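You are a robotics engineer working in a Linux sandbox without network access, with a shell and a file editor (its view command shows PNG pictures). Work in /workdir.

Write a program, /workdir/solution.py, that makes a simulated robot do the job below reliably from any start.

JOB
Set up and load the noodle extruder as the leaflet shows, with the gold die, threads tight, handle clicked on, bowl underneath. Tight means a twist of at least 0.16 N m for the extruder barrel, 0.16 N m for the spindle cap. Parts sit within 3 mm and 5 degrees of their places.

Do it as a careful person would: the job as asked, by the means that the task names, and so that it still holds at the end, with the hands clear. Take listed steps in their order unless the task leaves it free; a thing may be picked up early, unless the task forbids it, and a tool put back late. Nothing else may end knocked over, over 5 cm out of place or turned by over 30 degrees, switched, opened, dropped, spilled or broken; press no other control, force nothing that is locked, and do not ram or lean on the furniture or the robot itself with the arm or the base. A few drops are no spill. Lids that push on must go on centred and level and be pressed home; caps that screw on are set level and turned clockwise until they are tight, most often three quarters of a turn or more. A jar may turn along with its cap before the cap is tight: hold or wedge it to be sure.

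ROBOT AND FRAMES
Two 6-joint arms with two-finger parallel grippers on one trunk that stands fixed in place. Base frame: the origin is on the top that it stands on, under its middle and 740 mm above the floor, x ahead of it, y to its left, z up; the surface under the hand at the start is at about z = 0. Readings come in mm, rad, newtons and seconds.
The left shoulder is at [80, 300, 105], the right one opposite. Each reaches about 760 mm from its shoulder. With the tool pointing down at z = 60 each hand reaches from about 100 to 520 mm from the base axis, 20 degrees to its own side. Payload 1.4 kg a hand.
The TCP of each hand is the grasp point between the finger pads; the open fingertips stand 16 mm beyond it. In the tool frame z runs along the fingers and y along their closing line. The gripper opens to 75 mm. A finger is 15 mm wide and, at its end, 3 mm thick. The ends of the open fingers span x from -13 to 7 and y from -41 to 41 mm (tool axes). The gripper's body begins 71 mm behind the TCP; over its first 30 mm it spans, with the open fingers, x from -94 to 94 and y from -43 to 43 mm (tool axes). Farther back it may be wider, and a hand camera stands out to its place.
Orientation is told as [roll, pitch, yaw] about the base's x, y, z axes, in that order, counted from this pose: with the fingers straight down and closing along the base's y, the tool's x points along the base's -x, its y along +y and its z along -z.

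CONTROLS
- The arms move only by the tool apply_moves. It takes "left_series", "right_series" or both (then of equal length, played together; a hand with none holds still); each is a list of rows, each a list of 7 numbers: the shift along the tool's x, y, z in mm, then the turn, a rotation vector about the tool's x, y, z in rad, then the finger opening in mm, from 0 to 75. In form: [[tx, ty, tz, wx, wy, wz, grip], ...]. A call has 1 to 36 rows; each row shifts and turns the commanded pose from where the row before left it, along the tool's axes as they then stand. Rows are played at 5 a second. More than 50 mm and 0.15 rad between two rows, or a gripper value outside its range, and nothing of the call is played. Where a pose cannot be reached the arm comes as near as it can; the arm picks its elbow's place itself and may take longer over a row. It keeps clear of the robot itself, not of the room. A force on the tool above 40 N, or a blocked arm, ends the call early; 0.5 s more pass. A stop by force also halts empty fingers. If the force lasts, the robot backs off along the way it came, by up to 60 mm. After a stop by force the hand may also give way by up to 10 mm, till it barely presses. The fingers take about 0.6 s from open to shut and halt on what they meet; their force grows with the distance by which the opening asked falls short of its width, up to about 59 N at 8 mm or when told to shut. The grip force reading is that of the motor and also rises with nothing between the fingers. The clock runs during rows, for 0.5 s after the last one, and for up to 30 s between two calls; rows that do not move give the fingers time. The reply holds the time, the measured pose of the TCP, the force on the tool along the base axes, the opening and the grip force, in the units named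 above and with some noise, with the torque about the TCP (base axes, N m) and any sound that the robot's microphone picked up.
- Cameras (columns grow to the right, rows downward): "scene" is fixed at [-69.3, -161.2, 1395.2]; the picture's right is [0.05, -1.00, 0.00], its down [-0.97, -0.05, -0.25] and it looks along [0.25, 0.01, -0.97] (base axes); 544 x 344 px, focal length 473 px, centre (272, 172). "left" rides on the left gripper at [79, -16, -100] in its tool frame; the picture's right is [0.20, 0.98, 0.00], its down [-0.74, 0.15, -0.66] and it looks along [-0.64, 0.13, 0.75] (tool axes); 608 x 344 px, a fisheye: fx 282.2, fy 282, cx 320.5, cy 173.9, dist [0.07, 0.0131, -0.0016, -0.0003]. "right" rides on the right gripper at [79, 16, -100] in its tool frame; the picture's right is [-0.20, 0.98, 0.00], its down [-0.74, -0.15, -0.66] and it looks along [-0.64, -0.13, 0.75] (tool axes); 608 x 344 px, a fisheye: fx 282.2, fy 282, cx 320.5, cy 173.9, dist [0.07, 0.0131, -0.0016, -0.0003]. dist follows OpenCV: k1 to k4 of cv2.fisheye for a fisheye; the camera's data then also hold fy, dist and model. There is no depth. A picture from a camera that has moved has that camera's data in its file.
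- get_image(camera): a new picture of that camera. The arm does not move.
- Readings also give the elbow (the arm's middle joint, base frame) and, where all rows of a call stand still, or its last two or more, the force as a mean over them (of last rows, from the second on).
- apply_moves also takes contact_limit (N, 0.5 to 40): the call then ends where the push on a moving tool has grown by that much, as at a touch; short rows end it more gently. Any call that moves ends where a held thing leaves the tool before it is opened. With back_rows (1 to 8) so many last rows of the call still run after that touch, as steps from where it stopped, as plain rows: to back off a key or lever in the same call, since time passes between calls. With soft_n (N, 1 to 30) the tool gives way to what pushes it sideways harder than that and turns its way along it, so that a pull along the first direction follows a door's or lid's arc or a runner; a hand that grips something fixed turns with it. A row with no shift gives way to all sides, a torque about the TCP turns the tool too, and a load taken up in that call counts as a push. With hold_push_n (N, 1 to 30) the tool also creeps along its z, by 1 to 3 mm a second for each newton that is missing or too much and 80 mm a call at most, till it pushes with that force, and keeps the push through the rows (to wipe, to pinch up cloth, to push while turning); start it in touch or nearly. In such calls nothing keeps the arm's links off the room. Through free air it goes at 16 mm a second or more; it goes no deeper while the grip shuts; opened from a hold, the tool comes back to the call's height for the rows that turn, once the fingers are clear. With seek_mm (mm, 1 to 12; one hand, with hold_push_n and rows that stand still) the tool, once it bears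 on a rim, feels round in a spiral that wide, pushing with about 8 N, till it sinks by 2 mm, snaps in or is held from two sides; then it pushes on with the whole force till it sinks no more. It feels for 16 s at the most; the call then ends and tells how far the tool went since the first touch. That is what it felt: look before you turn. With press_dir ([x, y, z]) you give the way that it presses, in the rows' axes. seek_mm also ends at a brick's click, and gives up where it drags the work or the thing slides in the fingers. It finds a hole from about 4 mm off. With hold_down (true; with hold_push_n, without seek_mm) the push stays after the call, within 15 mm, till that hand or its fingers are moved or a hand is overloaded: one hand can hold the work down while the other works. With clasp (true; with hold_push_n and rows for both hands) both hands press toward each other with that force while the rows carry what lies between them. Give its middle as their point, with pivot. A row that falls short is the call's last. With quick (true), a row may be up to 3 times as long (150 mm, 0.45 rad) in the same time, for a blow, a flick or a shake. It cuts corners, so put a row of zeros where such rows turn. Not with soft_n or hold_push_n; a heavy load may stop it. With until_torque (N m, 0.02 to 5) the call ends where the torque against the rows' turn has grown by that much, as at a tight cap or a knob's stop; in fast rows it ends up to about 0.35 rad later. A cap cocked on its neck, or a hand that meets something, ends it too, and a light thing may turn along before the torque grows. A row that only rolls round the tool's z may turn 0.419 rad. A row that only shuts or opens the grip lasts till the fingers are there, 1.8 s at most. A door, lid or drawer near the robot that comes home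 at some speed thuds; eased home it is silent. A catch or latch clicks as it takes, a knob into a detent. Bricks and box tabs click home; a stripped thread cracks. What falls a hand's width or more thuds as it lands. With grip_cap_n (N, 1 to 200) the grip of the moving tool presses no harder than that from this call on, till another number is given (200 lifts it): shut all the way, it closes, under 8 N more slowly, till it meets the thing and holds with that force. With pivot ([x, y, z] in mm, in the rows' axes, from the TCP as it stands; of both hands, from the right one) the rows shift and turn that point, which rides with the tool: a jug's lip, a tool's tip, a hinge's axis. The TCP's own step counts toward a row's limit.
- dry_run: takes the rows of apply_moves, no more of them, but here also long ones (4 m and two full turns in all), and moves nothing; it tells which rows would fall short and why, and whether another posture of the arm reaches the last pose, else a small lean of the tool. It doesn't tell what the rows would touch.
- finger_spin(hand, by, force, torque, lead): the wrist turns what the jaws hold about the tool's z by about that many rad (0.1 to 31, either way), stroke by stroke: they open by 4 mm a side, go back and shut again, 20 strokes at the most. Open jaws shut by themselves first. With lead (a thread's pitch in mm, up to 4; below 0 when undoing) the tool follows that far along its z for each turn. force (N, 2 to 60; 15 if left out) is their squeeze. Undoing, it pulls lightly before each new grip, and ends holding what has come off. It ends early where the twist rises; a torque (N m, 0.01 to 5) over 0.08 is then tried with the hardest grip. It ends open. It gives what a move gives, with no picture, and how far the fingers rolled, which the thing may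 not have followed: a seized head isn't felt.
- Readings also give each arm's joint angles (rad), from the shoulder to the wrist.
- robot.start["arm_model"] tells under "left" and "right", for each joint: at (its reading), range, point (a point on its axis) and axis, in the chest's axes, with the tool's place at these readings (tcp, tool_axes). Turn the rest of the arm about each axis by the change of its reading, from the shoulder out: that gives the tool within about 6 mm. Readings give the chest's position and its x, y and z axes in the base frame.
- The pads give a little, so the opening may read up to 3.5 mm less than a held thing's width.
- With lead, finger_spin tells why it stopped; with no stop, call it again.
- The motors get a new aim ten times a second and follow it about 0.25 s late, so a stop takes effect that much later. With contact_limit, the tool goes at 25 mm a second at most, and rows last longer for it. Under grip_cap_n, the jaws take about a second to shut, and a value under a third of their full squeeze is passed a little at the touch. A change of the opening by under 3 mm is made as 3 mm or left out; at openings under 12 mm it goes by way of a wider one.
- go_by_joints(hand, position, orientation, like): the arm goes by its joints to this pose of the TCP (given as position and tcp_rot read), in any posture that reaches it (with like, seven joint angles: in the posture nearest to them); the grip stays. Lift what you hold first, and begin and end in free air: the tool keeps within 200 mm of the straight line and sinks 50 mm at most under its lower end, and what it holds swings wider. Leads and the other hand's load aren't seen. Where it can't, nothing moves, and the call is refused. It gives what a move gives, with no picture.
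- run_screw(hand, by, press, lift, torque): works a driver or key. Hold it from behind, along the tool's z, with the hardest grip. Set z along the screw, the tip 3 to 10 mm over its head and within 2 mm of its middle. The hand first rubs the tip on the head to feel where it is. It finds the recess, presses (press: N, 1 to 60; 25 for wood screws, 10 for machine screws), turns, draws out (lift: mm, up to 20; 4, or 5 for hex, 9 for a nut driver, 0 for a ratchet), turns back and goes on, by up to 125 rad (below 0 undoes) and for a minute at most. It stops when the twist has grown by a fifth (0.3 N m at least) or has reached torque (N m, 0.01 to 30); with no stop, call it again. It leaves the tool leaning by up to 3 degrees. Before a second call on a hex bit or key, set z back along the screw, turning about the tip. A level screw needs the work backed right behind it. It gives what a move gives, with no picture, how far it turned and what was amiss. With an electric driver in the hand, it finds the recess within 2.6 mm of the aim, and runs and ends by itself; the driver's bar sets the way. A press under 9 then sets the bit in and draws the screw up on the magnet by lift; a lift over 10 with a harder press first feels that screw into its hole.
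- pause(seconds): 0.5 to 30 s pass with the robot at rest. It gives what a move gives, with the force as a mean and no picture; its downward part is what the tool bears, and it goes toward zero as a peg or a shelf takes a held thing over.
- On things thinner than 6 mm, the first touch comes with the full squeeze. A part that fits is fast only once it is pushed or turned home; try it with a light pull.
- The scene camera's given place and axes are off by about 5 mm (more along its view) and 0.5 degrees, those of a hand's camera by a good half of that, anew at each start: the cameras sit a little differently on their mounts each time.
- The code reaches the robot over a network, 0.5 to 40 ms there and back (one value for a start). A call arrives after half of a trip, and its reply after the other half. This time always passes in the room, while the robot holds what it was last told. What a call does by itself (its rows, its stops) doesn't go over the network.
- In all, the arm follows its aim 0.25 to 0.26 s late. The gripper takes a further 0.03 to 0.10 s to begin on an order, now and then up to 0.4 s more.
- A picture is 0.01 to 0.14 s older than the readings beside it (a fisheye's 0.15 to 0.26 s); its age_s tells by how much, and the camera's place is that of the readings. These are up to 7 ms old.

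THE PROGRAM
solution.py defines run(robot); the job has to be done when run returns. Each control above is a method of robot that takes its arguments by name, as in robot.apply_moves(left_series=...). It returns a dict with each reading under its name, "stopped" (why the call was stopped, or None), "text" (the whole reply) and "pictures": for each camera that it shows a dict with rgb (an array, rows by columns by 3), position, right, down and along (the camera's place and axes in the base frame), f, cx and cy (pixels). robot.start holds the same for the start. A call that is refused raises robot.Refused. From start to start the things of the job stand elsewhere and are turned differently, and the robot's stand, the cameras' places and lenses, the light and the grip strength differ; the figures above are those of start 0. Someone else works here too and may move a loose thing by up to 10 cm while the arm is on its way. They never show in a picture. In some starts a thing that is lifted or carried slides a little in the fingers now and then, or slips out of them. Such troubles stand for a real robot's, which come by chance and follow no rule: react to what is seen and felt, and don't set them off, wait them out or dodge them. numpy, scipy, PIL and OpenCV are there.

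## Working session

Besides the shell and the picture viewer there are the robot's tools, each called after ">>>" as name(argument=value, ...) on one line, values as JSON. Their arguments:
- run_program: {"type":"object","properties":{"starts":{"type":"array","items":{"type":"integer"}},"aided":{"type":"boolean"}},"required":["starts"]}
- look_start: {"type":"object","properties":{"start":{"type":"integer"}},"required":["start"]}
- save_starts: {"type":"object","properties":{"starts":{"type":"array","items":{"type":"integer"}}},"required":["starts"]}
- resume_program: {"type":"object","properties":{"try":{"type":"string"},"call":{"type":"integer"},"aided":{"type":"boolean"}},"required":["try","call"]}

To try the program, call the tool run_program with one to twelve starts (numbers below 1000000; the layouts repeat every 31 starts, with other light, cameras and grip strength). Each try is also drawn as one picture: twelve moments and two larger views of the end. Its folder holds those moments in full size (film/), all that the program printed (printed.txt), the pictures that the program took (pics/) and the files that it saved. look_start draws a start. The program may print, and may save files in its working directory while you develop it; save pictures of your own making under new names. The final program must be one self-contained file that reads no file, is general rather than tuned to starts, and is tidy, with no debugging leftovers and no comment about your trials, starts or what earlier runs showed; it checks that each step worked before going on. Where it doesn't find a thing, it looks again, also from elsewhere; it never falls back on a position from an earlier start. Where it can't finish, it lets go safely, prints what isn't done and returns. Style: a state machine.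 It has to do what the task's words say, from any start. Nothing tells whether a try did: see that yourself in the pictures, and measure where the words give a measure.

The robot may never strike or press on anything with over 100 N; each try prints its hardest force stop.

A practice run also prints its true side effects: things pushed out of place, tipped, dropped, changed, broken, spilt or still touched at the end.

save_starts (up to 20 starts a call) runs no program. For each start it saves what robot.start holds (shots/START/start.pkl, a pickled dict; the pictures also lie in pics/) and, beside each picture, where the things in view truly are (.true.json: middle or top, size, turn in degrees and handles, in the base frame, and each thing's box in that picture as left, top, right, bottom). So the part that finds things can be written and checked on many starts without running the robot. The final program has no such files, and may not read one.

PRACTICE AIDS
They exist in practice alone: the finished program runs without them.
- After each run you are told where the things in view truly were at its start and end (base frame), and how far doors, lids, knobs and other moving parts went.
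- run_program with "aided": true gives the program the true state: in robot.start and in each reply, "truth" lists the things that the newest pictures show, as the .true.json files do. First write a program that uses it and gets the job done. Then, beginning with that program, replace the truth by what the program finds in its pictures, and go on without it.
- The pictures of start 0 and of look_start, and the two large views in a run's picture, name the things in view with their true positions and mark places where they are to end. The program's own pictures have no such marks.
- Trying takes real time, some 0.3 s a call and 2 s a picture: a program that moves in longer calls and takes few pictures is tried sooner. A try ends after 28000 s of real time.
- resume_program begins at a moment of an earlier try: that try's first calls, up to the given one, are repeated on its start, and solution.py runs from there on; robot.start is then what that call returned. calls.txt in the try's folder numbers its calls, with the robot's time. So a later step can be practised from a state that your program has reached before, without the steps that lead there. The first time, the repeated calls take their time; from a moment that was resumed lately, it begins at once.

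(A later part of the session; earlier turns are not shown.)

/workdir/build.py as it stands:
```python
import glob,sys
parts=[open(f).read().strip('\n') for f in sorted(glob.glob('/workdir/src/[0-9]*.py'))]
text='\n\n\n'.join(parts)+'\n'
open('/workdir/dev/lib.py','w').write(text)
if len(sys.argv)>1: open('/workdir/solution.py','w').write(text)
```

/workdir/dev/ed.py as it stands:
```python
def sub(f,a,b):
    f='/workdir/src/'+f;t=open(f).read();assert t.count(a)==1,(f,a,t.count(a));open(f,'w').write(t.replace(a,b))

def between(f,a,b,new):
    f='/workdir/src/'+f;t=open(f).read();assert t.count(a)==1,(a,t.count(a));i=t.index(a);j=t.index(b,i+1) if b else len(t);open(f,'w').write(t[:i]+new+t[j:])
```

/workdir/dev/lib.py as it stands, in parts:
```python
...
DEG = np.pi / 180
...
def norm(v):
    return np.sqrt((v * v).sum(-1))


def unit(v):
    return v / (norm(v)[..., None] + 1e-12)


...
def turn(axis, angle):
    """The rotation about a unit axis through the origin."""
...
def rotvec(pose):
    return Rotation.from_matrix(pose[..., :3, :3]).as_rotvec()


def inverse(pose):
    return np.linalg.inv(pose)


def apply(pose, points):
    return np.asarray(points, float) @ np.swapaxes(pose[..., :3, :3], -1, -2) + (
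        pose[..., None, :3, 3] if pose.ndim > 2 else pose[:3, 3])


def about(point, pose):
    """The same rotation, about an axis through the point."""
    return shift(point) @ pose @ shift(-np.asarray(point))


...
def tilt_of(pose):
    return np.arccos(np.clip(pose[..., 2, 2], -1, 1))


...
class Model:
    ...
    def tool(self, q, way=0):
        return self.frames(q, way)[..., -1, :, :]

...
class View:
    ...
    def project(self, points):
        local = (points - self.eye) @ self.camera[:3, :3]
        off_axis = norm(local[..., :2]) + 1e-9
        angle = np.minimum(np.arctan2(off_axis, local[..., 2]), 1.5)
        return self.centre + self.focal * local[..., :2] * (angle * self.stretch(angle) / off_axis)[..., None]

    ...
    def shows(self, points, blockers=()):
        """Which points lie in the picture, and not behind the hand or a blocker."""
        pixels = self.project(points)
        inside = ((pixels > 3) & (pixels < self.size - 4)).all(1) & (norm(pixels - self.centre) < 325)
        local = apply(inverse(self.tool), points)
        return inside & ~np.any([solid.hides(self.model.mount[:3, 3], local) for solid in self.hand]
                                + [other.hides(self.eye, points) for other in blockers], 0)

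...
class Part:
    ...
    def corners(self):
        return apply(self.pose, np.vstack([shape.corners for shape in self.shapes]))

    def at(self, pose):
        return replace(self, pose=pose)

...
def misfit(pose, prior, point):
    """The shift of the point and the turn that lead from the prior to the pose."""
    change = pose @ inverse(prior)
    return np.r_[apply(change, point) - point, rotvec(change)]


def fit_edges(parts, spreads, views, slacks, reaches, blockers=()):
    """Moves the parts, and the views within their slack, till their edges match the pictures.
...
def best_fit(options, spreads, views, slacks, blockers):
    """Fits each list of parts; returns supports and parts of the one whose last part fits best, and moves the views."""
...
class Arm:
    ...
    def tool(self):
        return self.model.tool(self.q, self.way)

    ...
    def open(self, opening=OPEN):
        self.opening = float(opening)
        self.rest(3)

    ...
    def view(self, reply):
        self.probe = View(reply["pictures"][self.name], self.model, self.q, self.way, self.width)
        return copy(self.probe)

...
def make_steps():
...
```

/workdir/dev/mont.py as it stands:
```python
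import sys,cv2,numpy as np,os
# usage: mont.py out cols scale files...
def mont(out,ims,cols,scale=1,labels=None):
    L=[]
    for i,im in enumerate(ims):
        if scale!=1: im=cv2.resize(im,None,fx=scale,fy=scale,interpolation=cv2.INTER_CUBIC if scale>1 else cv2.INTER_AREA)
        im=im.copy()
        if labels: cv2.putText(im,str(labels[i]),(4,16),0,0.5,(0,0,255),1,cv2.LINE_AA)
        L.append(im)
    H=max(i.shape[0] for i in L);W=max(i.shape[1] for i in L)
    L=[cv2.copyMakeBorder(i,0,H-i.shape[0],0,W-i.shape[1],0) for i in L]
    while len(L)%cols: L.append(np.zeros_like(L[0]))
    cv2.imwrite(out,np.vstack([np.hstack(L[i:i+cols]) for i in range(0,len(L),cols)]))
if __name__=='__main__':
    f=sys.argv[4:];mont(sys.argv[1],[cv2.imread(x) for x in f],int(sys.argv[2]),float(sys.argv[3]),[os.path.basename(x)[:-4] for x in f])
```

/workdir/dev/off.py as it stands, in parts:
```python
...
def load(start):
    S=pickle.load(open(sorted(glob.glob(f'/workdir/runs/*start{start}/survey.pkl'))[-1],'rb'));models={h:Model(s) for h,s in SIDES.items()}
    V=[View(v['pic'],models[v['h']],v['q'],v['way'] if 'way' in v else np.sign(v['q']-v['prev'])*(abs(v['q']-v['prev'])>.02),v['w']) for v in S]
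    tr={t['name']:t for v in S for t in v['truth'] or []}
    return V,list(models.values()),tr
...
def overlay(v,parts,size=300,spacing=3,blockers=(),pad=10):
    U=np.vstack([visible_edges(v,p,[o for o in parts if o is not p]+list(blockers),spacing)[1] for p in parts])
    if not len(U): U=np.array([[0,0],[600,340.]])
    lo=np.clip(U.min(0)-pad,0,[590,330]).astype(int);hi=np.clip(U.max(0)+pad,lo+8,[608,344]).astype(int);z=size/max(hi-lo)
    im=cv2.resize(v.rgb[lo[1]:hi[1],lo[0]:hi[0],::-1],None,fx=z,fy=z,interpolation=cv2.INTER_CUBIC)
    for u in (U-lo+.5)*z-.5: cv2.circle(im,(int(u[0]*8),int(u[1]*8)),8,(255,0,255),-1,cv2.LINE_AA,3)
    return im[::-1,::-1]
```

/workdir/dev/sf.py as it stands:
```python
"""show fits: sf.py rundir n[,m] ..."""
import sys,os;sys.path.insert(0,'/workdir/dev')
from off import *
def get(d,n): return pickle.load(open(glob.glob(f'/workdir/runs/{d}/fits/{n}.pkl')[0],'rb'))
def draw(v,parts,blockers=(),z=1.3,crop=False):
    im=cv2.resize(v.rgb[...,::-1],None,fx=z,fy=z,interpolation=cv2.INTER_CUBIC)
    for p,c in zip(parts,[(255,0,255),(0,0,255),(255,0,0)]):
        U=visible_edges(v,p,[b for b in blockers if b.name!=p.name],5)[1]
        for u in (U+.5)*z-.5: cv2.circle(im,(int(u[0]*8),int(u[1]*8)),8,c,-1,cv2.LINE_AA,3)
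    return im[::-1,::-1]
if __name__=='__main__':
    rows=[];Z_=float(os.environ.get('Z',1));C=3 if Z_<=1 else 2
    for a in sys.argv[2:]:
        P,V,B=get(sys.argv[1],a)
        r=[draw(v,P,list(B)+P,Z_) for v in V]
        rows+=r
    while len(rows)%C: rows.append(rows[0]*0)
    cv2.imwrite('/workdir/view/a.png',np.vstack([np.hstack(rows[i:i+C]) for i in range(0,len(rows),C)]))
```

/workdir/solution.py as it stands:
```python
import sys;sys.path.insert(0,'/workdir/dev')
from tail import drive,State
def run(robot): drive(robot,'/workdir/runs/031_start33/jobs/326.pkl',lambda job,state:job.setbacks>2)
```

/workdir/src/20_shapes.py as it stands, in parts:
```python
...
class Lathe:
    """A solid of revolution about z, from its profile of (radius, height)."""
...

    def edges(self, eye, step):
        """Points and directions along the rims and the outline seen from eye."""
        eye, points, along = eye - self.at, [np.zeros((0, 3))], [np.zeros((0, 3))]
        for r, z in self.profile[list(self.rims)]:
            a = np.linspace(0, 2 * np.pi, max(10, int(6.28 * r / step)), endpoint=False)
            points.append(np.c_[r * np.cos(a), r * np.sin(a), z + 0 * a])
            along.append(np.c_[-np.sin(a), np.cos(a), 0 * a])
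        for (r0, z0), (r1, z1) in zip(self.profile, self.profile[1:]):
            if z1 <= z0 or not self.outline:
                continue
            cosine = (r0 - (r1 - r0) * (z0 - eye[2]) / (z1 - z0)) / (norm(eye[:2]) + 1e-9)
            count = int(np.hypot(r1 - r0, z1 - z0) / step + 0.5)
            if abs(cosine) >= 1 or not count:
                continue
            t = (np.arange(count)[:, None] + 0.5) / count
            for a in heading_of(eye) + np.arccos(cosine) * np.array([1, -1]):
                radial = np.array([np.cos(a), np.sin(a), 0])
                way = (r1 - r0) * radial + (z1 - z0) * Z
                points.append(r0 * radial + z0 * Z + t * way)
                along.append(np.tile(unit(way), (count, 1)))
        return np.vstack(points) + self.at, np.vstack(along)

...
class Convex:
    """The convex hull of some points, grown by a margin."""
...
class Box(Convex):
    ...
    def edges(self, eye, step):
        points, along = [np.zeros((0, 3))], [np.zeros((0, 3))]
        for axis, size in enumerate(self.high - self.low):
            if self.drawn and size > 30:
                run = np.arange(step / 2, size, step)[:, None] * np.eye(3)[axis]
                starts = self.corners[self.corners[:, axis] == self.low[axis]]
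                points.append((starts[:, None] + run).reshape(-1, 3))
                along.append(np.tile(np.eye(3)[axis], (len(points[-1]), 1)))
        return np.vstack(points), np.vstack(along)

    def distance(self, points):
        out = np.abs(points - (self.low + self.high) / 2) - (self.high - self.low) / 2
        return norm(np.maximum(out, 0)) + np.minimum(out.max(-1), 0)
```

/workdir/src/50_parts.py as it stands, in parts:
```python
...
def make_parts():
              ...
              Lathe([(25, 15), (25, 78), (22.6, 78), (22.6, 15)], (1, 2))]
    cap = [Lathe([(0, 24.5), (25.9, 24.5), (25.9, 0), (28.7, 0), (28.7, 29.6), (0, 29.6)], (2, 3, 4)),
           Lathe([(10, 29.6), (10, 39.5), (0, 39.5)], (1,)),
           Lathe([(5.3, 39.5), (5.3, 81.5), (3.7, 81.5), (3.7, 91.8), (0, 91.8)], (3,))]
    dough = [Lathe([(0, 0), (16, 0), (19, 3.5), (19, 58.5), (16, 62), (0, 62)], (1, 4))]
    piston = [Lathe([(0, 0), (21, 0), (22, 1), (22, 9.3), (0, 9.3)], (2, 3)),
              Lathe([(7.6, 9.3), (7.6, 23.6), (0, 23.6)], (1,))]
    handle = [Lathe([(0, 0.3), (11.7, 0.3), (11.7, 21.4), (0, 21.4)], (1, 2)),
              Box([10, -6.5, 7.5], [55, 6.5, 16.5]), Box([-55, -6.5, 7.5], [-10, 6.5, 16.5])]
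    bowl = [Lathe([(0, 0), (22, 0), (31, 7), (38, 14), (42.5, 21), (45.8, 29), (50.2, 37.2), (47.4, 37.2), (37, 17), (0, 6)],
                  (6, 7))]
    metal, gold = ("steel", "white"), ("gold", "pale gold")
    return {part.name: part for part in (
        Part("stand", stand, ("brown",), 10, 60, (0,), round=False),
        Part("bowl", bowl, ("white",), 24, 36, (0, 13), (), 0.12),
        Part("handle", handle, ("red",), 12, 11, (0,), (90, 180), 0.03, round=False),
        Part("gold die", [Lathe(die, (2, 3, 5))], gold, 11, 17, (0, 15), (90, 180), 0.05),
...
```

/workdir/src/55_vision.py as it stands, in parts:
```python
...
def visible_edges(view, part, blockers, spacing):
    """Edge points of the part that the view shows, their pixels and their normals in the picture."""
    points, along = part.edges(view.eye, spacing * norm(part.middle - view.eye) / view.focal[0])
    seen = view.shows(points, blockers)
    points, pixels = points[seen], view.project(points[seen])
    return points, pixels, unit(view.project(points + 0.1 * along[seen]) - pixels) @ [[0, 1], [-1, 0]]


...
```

View /workdir/view/a.png

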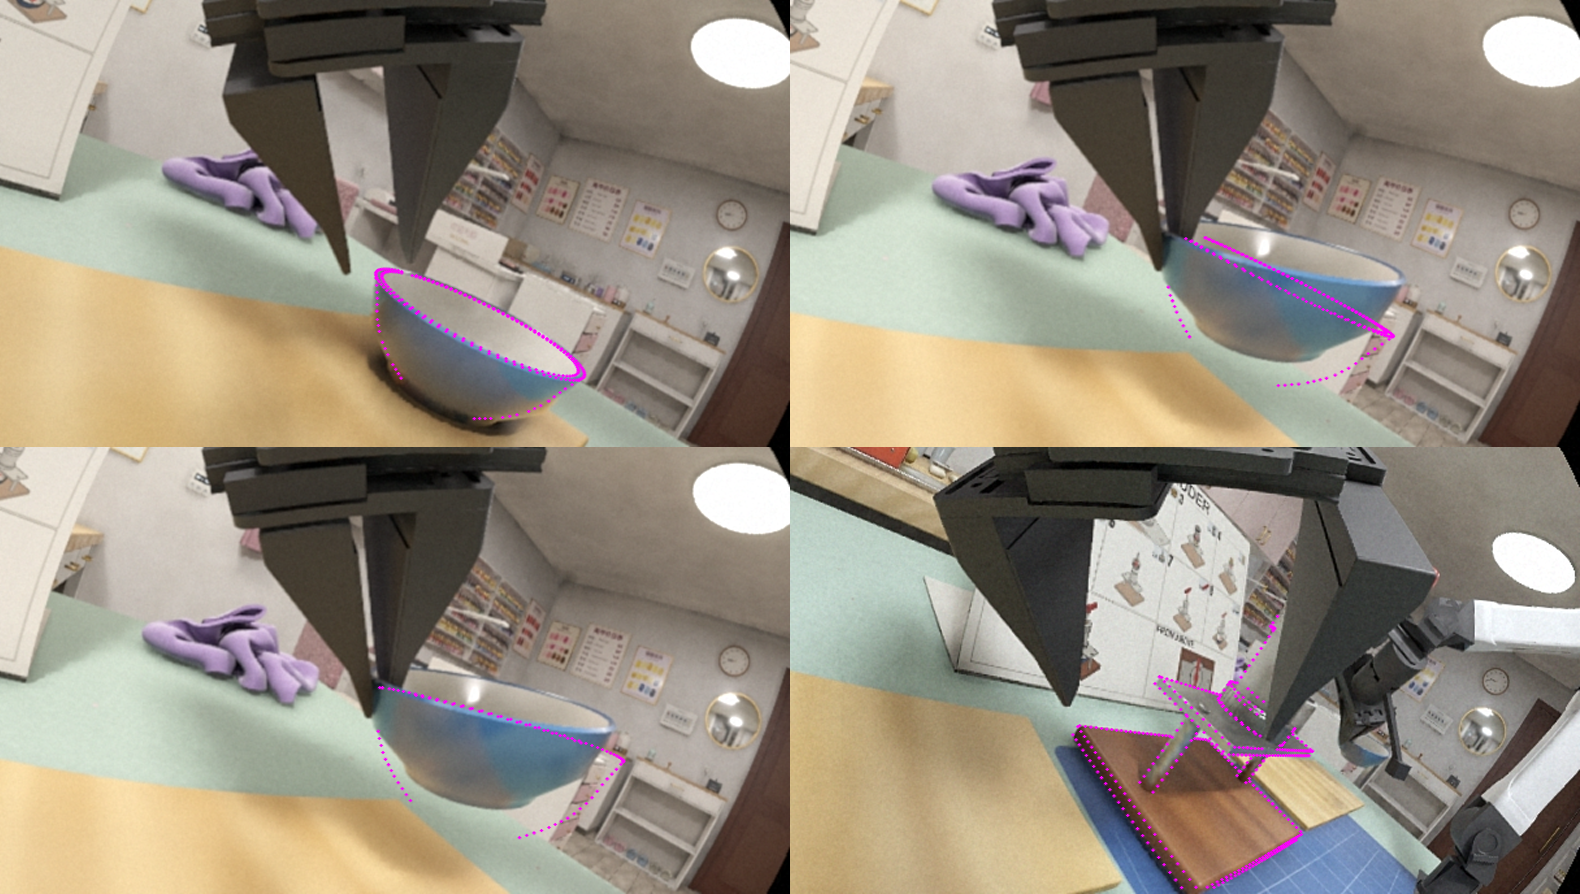

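```bash
cd /workdir; cat dev/off.py | head -30; cat > dev/t22.py <<'E'
import sys;sys.path.insert(0,'/workdir/dev')
from sf import *
import tail
P,V,B=get('032_start33',90);v=V[0];p=P[0]
steps={s.name:s for s in make_steps()}
job,state,n,truth=pickle.load(open('runs/032_start33/jobs/876.pkl','rb'))
H=steps['bowl'].holds
h0=inverse(v.tool)@p.pose
k=np.argmin([norm(rotvec(h@h0)) for h in H]);print(k)
hold=inverse(H[k])
for a in (-20,-10,0,10,20):
    st=v.tool@about(8*Z,turn(X,a*DEG))@hold
    s,(f,)=best_fit([[p.at(st)]],[(5,8)],[v],[0],B)
    m=misfit(inverse(v.tool)@f.pose,hold,8*Z);print(a,s,m[:3],m[3:]/DEG, 'tilt',tilt_of(f.pose)/DEG, 'tool in bowl',apply(inverse(f.pose)@v.tool,8*Z))
E
python3 dev/t22.py; Z=1.3 python3 dev/sf.py 032_start33 3 4 8 10 66 73
```

```text
import sys,os;os.environ['OMP_NUM_THREADS']=os.environ['OPENBLAS_NUM_THREADS']='1';sys.path.insert(0,'/workdir/dev')
from lib import *
import lib,pickle,glob,time,json
from mont import mont
cv2.setNumThreads(1);np.set_printoptions(precision=2,suppress=True,linewidth=200)
def load(start):
    S=pickle.load(open(sorted(glob.glob(f'/workdir/runs/*start{start}/survey.pkl'))[-1],'rb'));models={h:Model(s) for h,s in SIDES.items()}
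    V=[View(v['pic'],models[v['h']],v['q'],v['way'] if 'way' in v else np.sign(v['q']-v['prev'])*(abs(v['q']-v['prev'])>.02),v['w']) for v in S]
    tr={t['name']:t for v in S for t in v['truth'] or []}
    return V,list(models.values()),tr
NAMES={'stand':'noodle extruder stand','gold die':'round hole die','slotted die':'slotted die','barrel':'extruder barrel','dough':'buckwheat dough roll','piston':'extruder piston','cap':'spindle cap','handle':'spindle handle','bowl':'blue noodle bowl'}
MID={'stand':[0,-5,46.5],'gold die':[0,0,11],'slotted die':[0,0,11],'barrel':[0,0,39],'dough':[0,0,31],'piston':[0,0,12],'cap':[0,0,46],'handle':[0,0,11],'bowl':[0,0,18.5]}
def calibrated(s):
    f=f'/tmp/cal2_{s}.pkl'
    if not os.path.exists(f):
        V,M,tr=load(s);P,n=calibrate(V,M)
        for m in M: learn_table_tint(m,V)
        for v in V: v.__dict__.pop('tint',0)
        pickle.dump((V,M,tr,P,n),open(f,'wb'))
    return pickle.load(open(f,'rb'))
def overlay(v,parts,size=300,spacing=3,blockers=(),pad=10):
    U=np.vstack([visible_edges(v,p,[o for o in parts if o is not p]+list(blockers),spacing)[1] for p in parts])
    if not len(U): U=np.array([[0,0],[600,340.]])
    lo=np.clip(U.min(0)-pad,0,[590,330]).astype(int);hi=np.clip(U.max(0)+pad,lo+8,[608,344]).astype(int);z=size/max(hi-lo)
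    im=cv2.resize(v.rgb[lo[1]:hi[1],lo[0]:hi[0],::-1],None,fx=z,fy=z,interpolation=cv2.INTER_CUBIC)
    for u in (U-lo+.5)*z-.5: cv2.circle(im,(int(u[0]*8),int(u[1]*8)),8,(255,0,255),-1,cv2.LINE_AA,3)
    return im[::-1,::-1]
5
-20 [0.13] [1.58 0.56 0.55] [-20.92   2.19  -1.62] tilt 18.670952055213753 tool in bowl [-45.54   0.68  31.54]
-10 [0.16] [ 3.06  0.19 -0.98] [-10.03   2.28  -2.18] tilt 9.792187824421145 tool in bowl [-45.33   2.88  31.4 ]
0 [0.14] [-0.14 -2.54  1.88] [-1.14  0.24  0.76] tilt 2.1165789396178663 tool in bowl [-47.86  -1.31  29.73]
10 [0.22] [-0.86 -1.31 -2.76] [ 9.54 -1.29  1.2 ] tilt 7.314059383569036 tool in bowl [-45.13   0.87  26.95]
20 [0.35] [ 0.41 -0.55 -1.2 ] [17.64  2.45  0.42] tilt 13.31295052630982 tool in bowl [-45.52   0.96  29.15]
```

View /workdir/view/a.png

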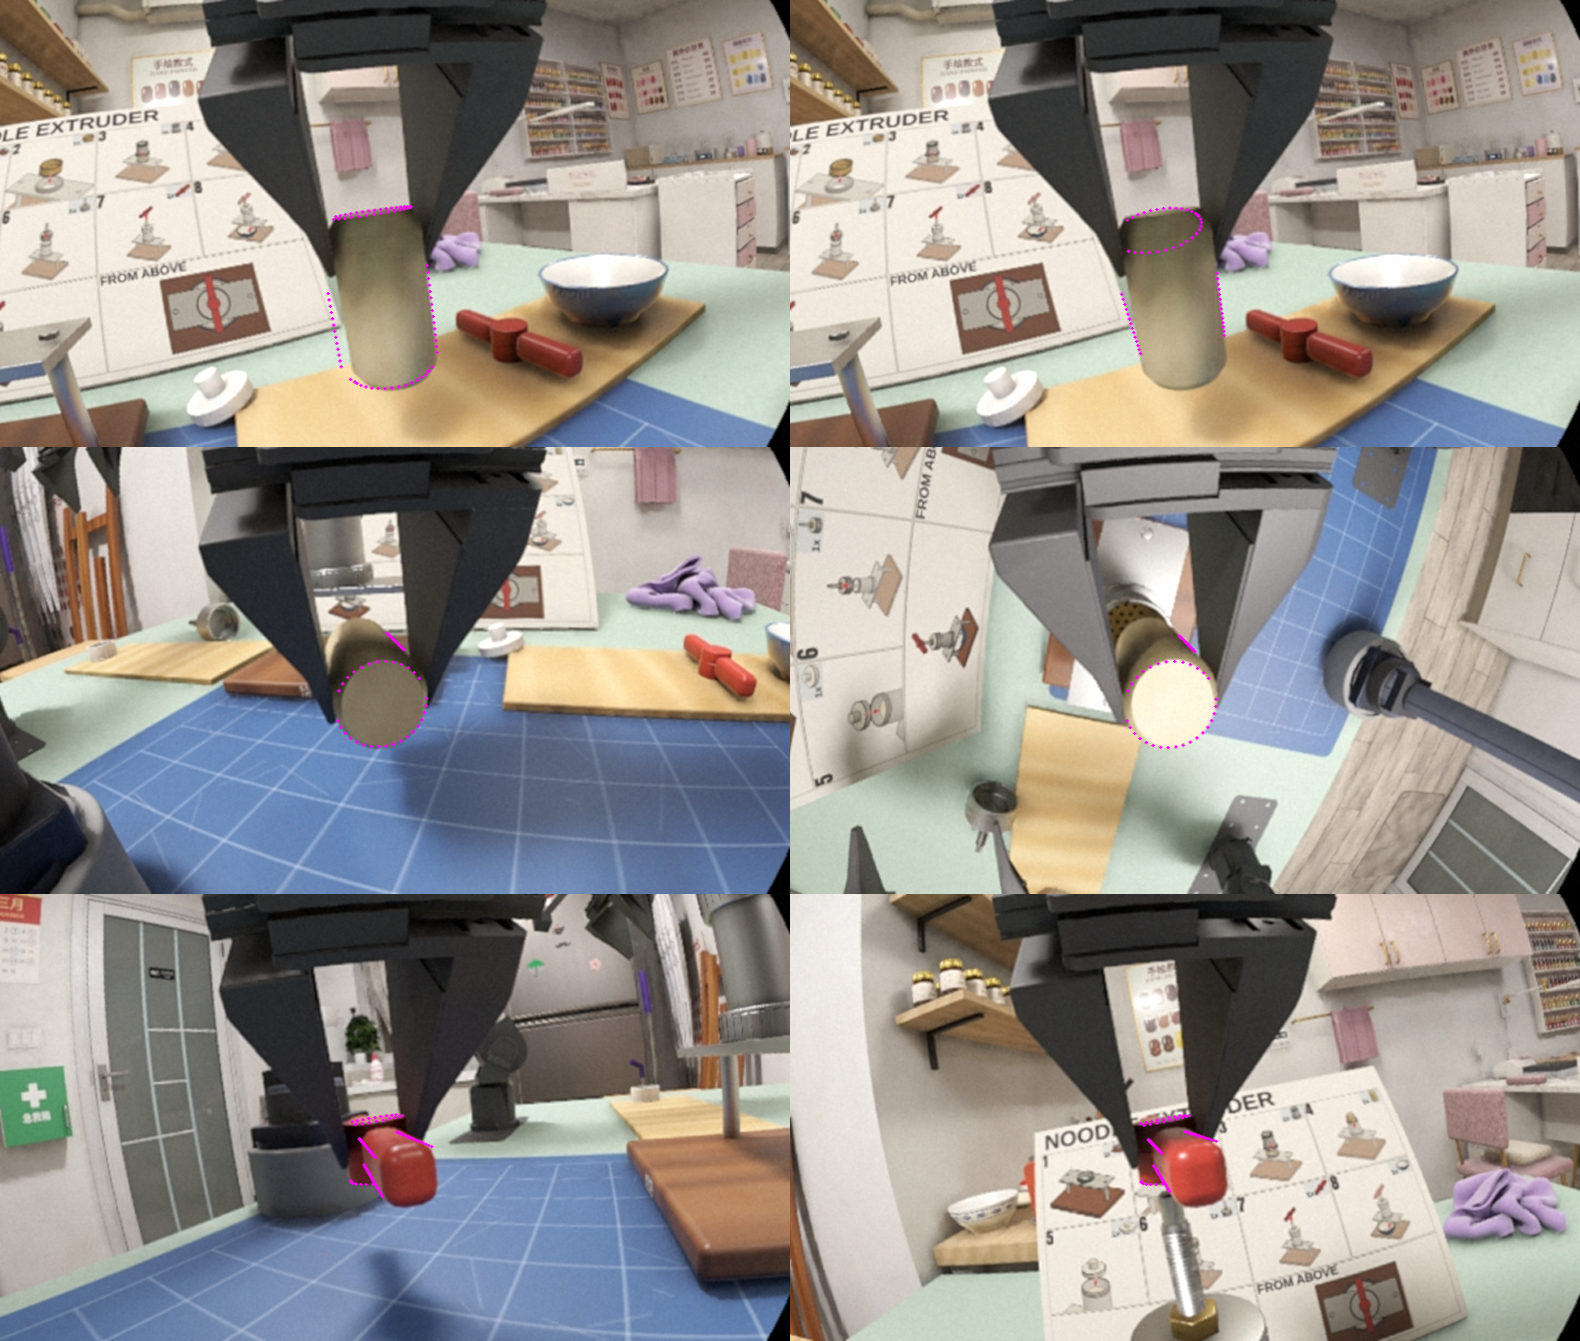

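```bash
cd /workdir; cat > dev/t23.py <<'E'
import sys;sys.path.insert(0,'/workdir/dev')
from sf import *
ims=[]
for k,vi,pi in ((61,0,0),(62,0,0),(63,0,0),(65,0,0),(66,0,0),(76,1,1),(76,2,1),(83,0,1),(83,1,1),(87,0,1),(88,0,0),(89,0,0)):
    P,V,B=get('032_start33',k)
    im=overlay(V[vi],[P[pi]],390,6,pad=16);c=np.zeros((390,390,3),np.uint8);c[:im.shape[0],:im.shape[1]]=im[:390,:390];ims.append(c)
cv2.imwrite('view/a.png',np.vstack([np.hstack(ims[i:i+4]) for i in range(0,12,4)]))
job,state,n,truth=pickle.load(open('runs/032_start33/jobs/876.pkl','rb'))
E
sed -i 's/^job,state.*//' dev/t23.py; python3 dev/t23.py; python3 - <<'E'
import json,glob
f=glob.glob('/workdir/shots/0/*scene*.true.json')+glob.glob('/workdir/shots/*/*/*scene*.true.json')+glob.glob('/workdir/shots/*/*scene*.true.json')
d=json.load(open(f[0]))
for t in (d if isinstance(d,list) else d.get('things',d)):
    if 'handle' in t['name'] or 'bowl' in t['name']: print(t)
E
```

```text
{'name': 'blue noodle bowl', 'centre': [389.0, -363.0, 26.0], 'size': [100.0, 100.0, 37.0], 'yaw': -83.0, 'tilt': 0, 'foot_top_z': [8.0, 45.0], 'box': [328, 90, 361, 121]}
{'name': 'spindle handle', 'centre': [321.0, -293.0, 19.0], 'size': [24.0, 110.0, 22.0], 'yaw': -83.0, 'tilt': 0, 'foot_top_z': [8.0, 30.0], 'box': [323, 121, 348, 151]}
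```

View /workdir/view/a.png

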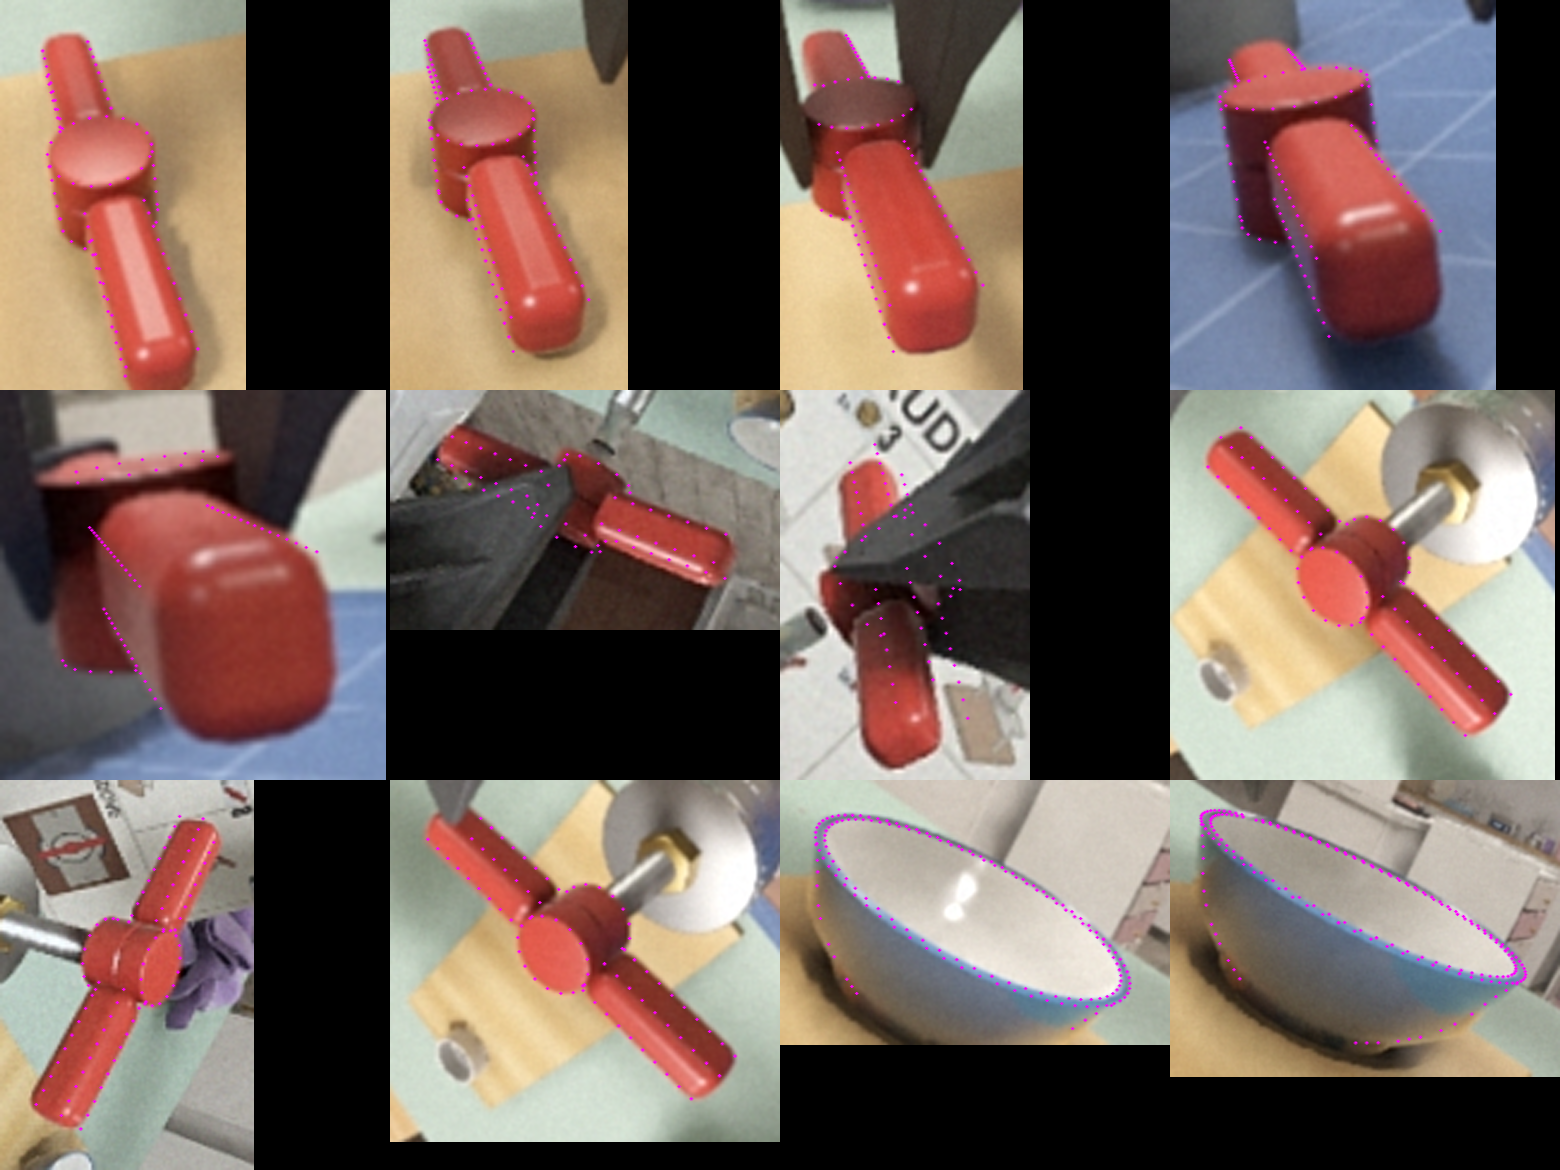

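```bash
cd /workdir; cat dev/ed.py; cat >> src/20_shapes.py <<'E'


class Bar(Box):
    """A box with rounded edges, of which only the outline shows."""

    def __init__(self, low, high, rounding):
        super().__init__(low, high)
        self.core, self.rounding = Box(self.low + rounding, self.high - rounding), rounding
        chamfered = self.core.corners[:, None] + rounding * np.vstack([np.eye(3), -np.eye(3)])
        self.planes = Convex(chamfered.reshape(-1, 3), -0.3).planes

    def edges(self, eye, step):
        points, along = self.core.edges(eye, step, 0)
        normals = unit(np.cross(along, points - eye))
        outward = np.sign(normals * (points - (self.low + self.high) / 2)).sum(1, where=along == 0)
        return (points + self.rounding * normals * outward[:, None] / 2)[outward != 0], along[outward != 0]
E
python3 - <<'E'
import sys;sys.path.insert(0,'dev')
from ed import *
between('20_shapes.py','''    def edges(self, eye, step):
        points, along = [np.zeros((0, 3))], [np.zeros((0, 3))]
        for axis''','''        return np.vstack(points), np.vstack(along)

    def distance(self, points):
        out = np.abs''','''    def edges(self, eye, step, shortest=30):
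        points, along = [np.zeros((0, 3))], [np.zeros((0, 3))]
        for axis, size in enumerate(self.high - self.low):
            if self.drawn and size > shortest:
                count = int(np.ceil(size / step))
                run = (np.arange(count)[:, None] + 0.5) * size / count * np.eye(3)[axis]
                starts = self.corners[self.corners[:, axis] == self.low[axis]]
                points.append((starts[:, None] + run).reshape(-1, 3))
                along.append(np.tile(np.eye(3)[axis], (len(points[-1]), 1)))
''')
E
sed -n 72,100p src/20_shapes.py; python3 build.py
cat > dev/t24.py <<'E'
import sys;sys.path.insert(0,'/workdir/dev')
from sf import *
from scipy.optimize import minimize
sets=[get('032_start33',k) for k in (61,62,63,65,66,73,83,87)]
def shapes(x):
    w,lo,hi,r,L,R,h0,h1=x
    return [Lathe([(0,h0),(R,h0),(R,h1),(0,h1)],(1,2)),Bar([8,-w,lo],[L,w,hi],r),Bar([-L,-w,lo],[-8,w,hi],r)]
def score(x,ret=False):
    out=[]
    for P,V,B in sets:
        p=replace(P[-1],shapes=shapes(x));V=[copy(v) for v in V]
        s,n=fit_edges([p],[(2,4)],V,[0]+[.5]*(len(V)-1),(6,4,3,2,1.5,1.5),[b for b in B if b.name not in('handle',)])
        out.append((s[0],p,V))
    return out if ret else np.mean([o[0] for o in out])
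x=np.array([6,5,19,4,55,11.7,.3,21.4]);best=score(x);print(best)
for st in (1,.5,.25):
  for it in range(2):
    for i in range(8):
        for d in (st,-st):
            y=x.copy();y[i]+=d;s=score(y)
            if s>best: x,best=y,s;break
    print(x,best)
o=score(x,True);print([round(a[0],2) for a in o])
ims=[]
for s,p,V in o:
    im=overlay(V[0],[p],390,4,pad=16);c=np.zeros((390,390,3),np.uint8);c[:im.shape[0],:im.shape[1]]=im[:390,:390];ims.append(c)
# bowl
P,V,B=get('032_start33',90);v=V[0];p=P[0]
hold=inverse(make_steps()[-1].holds[5])
tr=[best_fit([[p.at(v.tool@about(8*Z,turn(X,a*DEG)@turn(Y,b*DEG))@hold)]],[(5,8)],[v],[0],B) for a in (12,16,20,24) for b in (-8,-4,0,4,8)]
s,(f,)=max(tr,key=lambda t:t[0][0]);m=misfit(inverse(v.tool)@f.pose,hold,8*Z);print(s,m[:3],m[3:]/DEG)
im=overlay(v,[f],780,4,pad=25);c=np.zeros((480,1560,3),np.uint8);c[:im.shape[0],:im.shape[1]]=im[:480,:780]
P,V,B=get('032_start33',89);im=overlay(V[0],P,700,4,pad=25);c[:im.shape[0],800:800+im.shape[1]]=im[:480,:780]
cv2.imwrite('view/a.png',np.vstack([np.hstack(ims[i:i+4]) for i in range(0,8,4)]+[c]))
E
python3 dev/t24.py
```

```text
def sub(f,a,b):
    f='/workdir/src/'+f;t=open(f).read();assert t.count(a)==1,(f,a,t.count(a));open(f,'w').write(t.replace(a,b))

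def between(f,a,b,new):
    f='/workdir/src/'+f;t=open(f).read();assert t.count(a)==1,(a,t.count(a));i=t.index(a);j=t.index(b,i+1) if b else len(t);open(f,'w').write(t[:i]+new+t[j:])
        enter = np.where(rate < 0, t, 0).max(1)
        return np.maximum(enter, 0) < np.where(rate > 0, t, 1).min(1).clip(max=1)


class Box(Convex):
    def __init__(self, low, high, drawn=True):
        super().__init__(list(itertools.product(*zip(low, high))), -0.1)
        self.low, self.high, self.drawn = np.array(low, float), np.array(high, float), drawn

    def edges(self, eye, step, shortest=30):
        points, along = [np.zeros((0, 3))], [np.zeros((0, 3))]
        for axis, size in enumerate(self.high - self.low):
            if self.drawn and size > shortest:
                count = int(np.ceil(size / step))
                run = (np.arange(count)[:, None] + 0.5) * size / count * np.eye(3)[axis]
                starts = self.corners[self.corners[:, axis] == self.low[axis]]
                points.append((starts[:, None] + run).reshape(-1, 3))
                along.append(np.tile(np.eye(3)[axis], (len(points[-1]), 1)))
        return np.vstack(points), np.vstack(along)

    def distance(self, points):
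        out = np.abs(points - (self.low + self.high) / 2) - (self.high - self.low) / 2
        return norm(np.maximum(out, 0)) + np.minimum(out.max(-1), 0)


class Bar(Box):
    """A box with rounded edges, of which only the outline shows."""

    def __init__(self, low, high, rounding):
0.5808741772987733
[ 7.   5.  19.   4.  55.  11.7  0.3 21.4] 0.7000066872469627
[ 7.   5.  19.   4.  55.  11.7  0.3 21.4] 0.7000066872469627
[ 7.   5.  19.   4.  54.5 11.7  0.3 21.4] 0.7027209792205871
[ 7.   5.  19.   4.  54.5 11.7  0.3 21.4] 0.7027209792205871
[ 6.75  4.75 19.25  3.75 54.25 11.7   0.3  21.4 ] 0.7201404667320203
[ 6.75  4.75 19.5   4.   54.5  11.7   0.3  21.4 ] 0.7246217530382971
[np.float64(0.71), np.float64(0.67), np.float64(0.73), np.float64(0.75), np.float64(0.64), np.float64(0.57), np.float64(0.86), np.float64(0.86)]
[0.45] [ 1.29 -4.    6.19] [10.67 11.93 -0.81]
```

View /workdir/view/a.png

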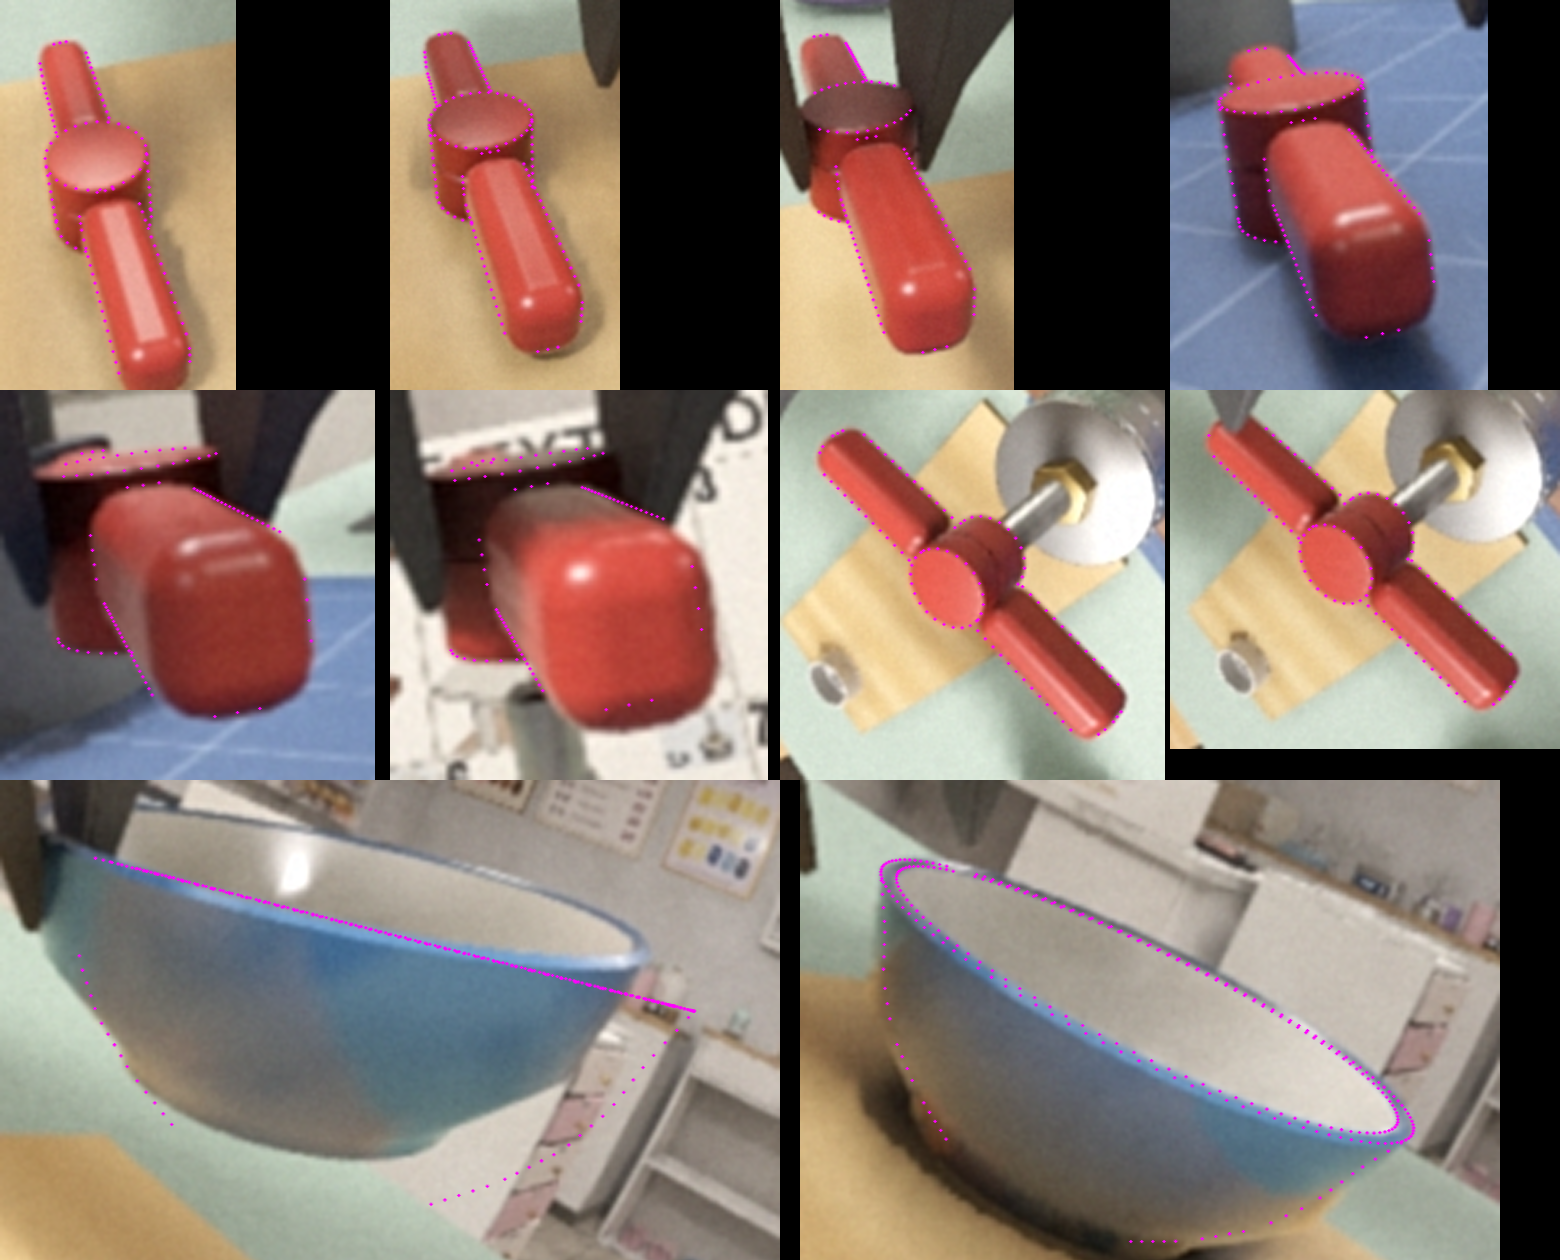

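```bash
cd /workdir; python3 - <<'E'
import sys;sys.path.insert(0,'dev')
from ed import *
sub('50_parts.py','Box([10, -6.5, 7.5], [55, 6.5, 16.5]), Box([-55, -6.5, 7.5], [-10, 6.5, 16.5])]','Bar([8, -6.8, 4.8], [54.6, 6.8, 19.4], 4), Bar([-54.6, -6.8, 4.8], [-8, 6.8, 19.4], 4)]')
between('55_vision.py','    seen = view.shows(points, blockers)\n    points, pixels = points[seen]','    return points, pixels, unit','''    seen = np.flatnonzero(view.shows(points, blockers))
    seen = seen[np.unique(view.project(points[seen]) // (0.6 * spacing) @ [1, 1000], return_index=True)[1]]
    points, pixels = points[seen], view.project(points[seen])
''')
E
python3 build.py; cat > dev/t25.py <<'E'
import sys;sys.path.insert(0,'/workdir/dev')
from sf import *
P,V,B=get('032_start33',90);v=V[0];p=P[0]
hold=inverse(make_steps()[-1].holds[5])
H=[0,3,7,12,18,24,30,37.2]
def shapes(x): return [Lathe([(0,0),*zip(x[:8],H),(x[8],37.2),(37,17),(0,6)],(1,8,9))]
x=np.array([24,25,33,39,43.5,46,48,50.2,47.4]);p=replace(p,shapes=shapes(x))
tr=[best_fit([[p.at(v.tool@about(8*Z,turn(X,a*DEG)@turn(Y,b*DEG))@hold)]],[(3,8)],[v],[0],B) for a in (12,16,20,24) for b in (-16,-12,-8,-4,0,4,8)]
for s,(f,) in sorted(tr,key=lambda t:-t[0][0])[:5]:
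    m=misfit(inverse(v.tool)@f.pose,hold,8*Z);print(s,m[:3],m[3:]/DEG)
s,(f,)=max(tr,key=lambda t:t[0][0])
sets=[([f],[v],B),get('032_start33',89),get('032_start33',88)]
def score(x,ret=False):
    out=[]
    for P,V,B in sets:
        p=replace(P[-1],shapes=shapes(x));V=[copy(v) for v in V]
        s,n=fit_edges([p],[(2,4)],V,[0]+[.5]*(len(V)-1),(6,4,3,2,1.5,1.5),[b for b in B if b.name not in('bowl',)])
        out.append((s[0],p,V))
    return out if ret else np.mean([o[0] for o in out])
best=score(x);print(best)
for st in (2,1,.5):
  for it in range(2):
    for i in (0,1,2,3,4,5,6,8):
        for d in (st,-st):
            y=x.copy();y[i]+=d;s=score(y)
            if s>best: x,best=y,s;break
    print(x,best)
ims=[]
for s,q,V in score(x,True):
    im=overlay(V[0],[q],520,4,pad=20);c=np.zeros((420,520,3),np.uint8);c[:im.shape[0],:im.shape[1]]=im[:420,:520];ims.append(c);print(s)
q=score(x,True)[0][1];m=misfit(inverse(v.tool)@q.pose,hold,8*Z);print(m[:3],m[3:]/DEG,apply(inverse(q.pose)@v.tool,[8*Z,16*Z]))
cv2.imwrite('view/a.png',np.hstack(ims))
E
python3 dev/t25.py
```

```text
[0.41] [-2.03 -1.51 -0.13] [19.56  7.1   2.22]
[0.41] [-2.76 -1.87  1.2 ] [21.49  8.22  3.51]
[0.38] [-0.9  -0.92 -1.81] [17.81  5.64  1.  ]
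[0.36] [-0.07 -1.49 -1.86] [16.77  3.19  0.38]
[0.36] [-2.92 -1.83  1.32] [20.83  6.09  2.16]
0.561566885370573
[26.  23.  35.  39.  45.5 46.  48.  50.2 49.4] 0.6139321190914848
[28.  23.  37.  39.  45.5 46.  48.  50.2 49.4] 0.6269136093486646
[28.  23.  38.  38.  45.5 46.  48.  50.2 50.4] 0.6333752312504478
[27.  23.  39.  38.  45.5 47.  48.  50.2 50.4] 0.6488629532996241
[27.  23.  39.5 38.  45.5 46.5 48.  50.2 50.4] 0.6512515918623797
[27.5 23.  39.5 38.  45.5 46.5 48.  50.2 49.9] 0.6526636078412484
0.5059024531967881
0.6949822504772002
0.7571061198497572
[-2.1  -2.26  0.56] [19.8   7.31  1.9 ] [[-46.26  -2.38  28.4 ]
 [-45.86   3.14  22.63]]
```

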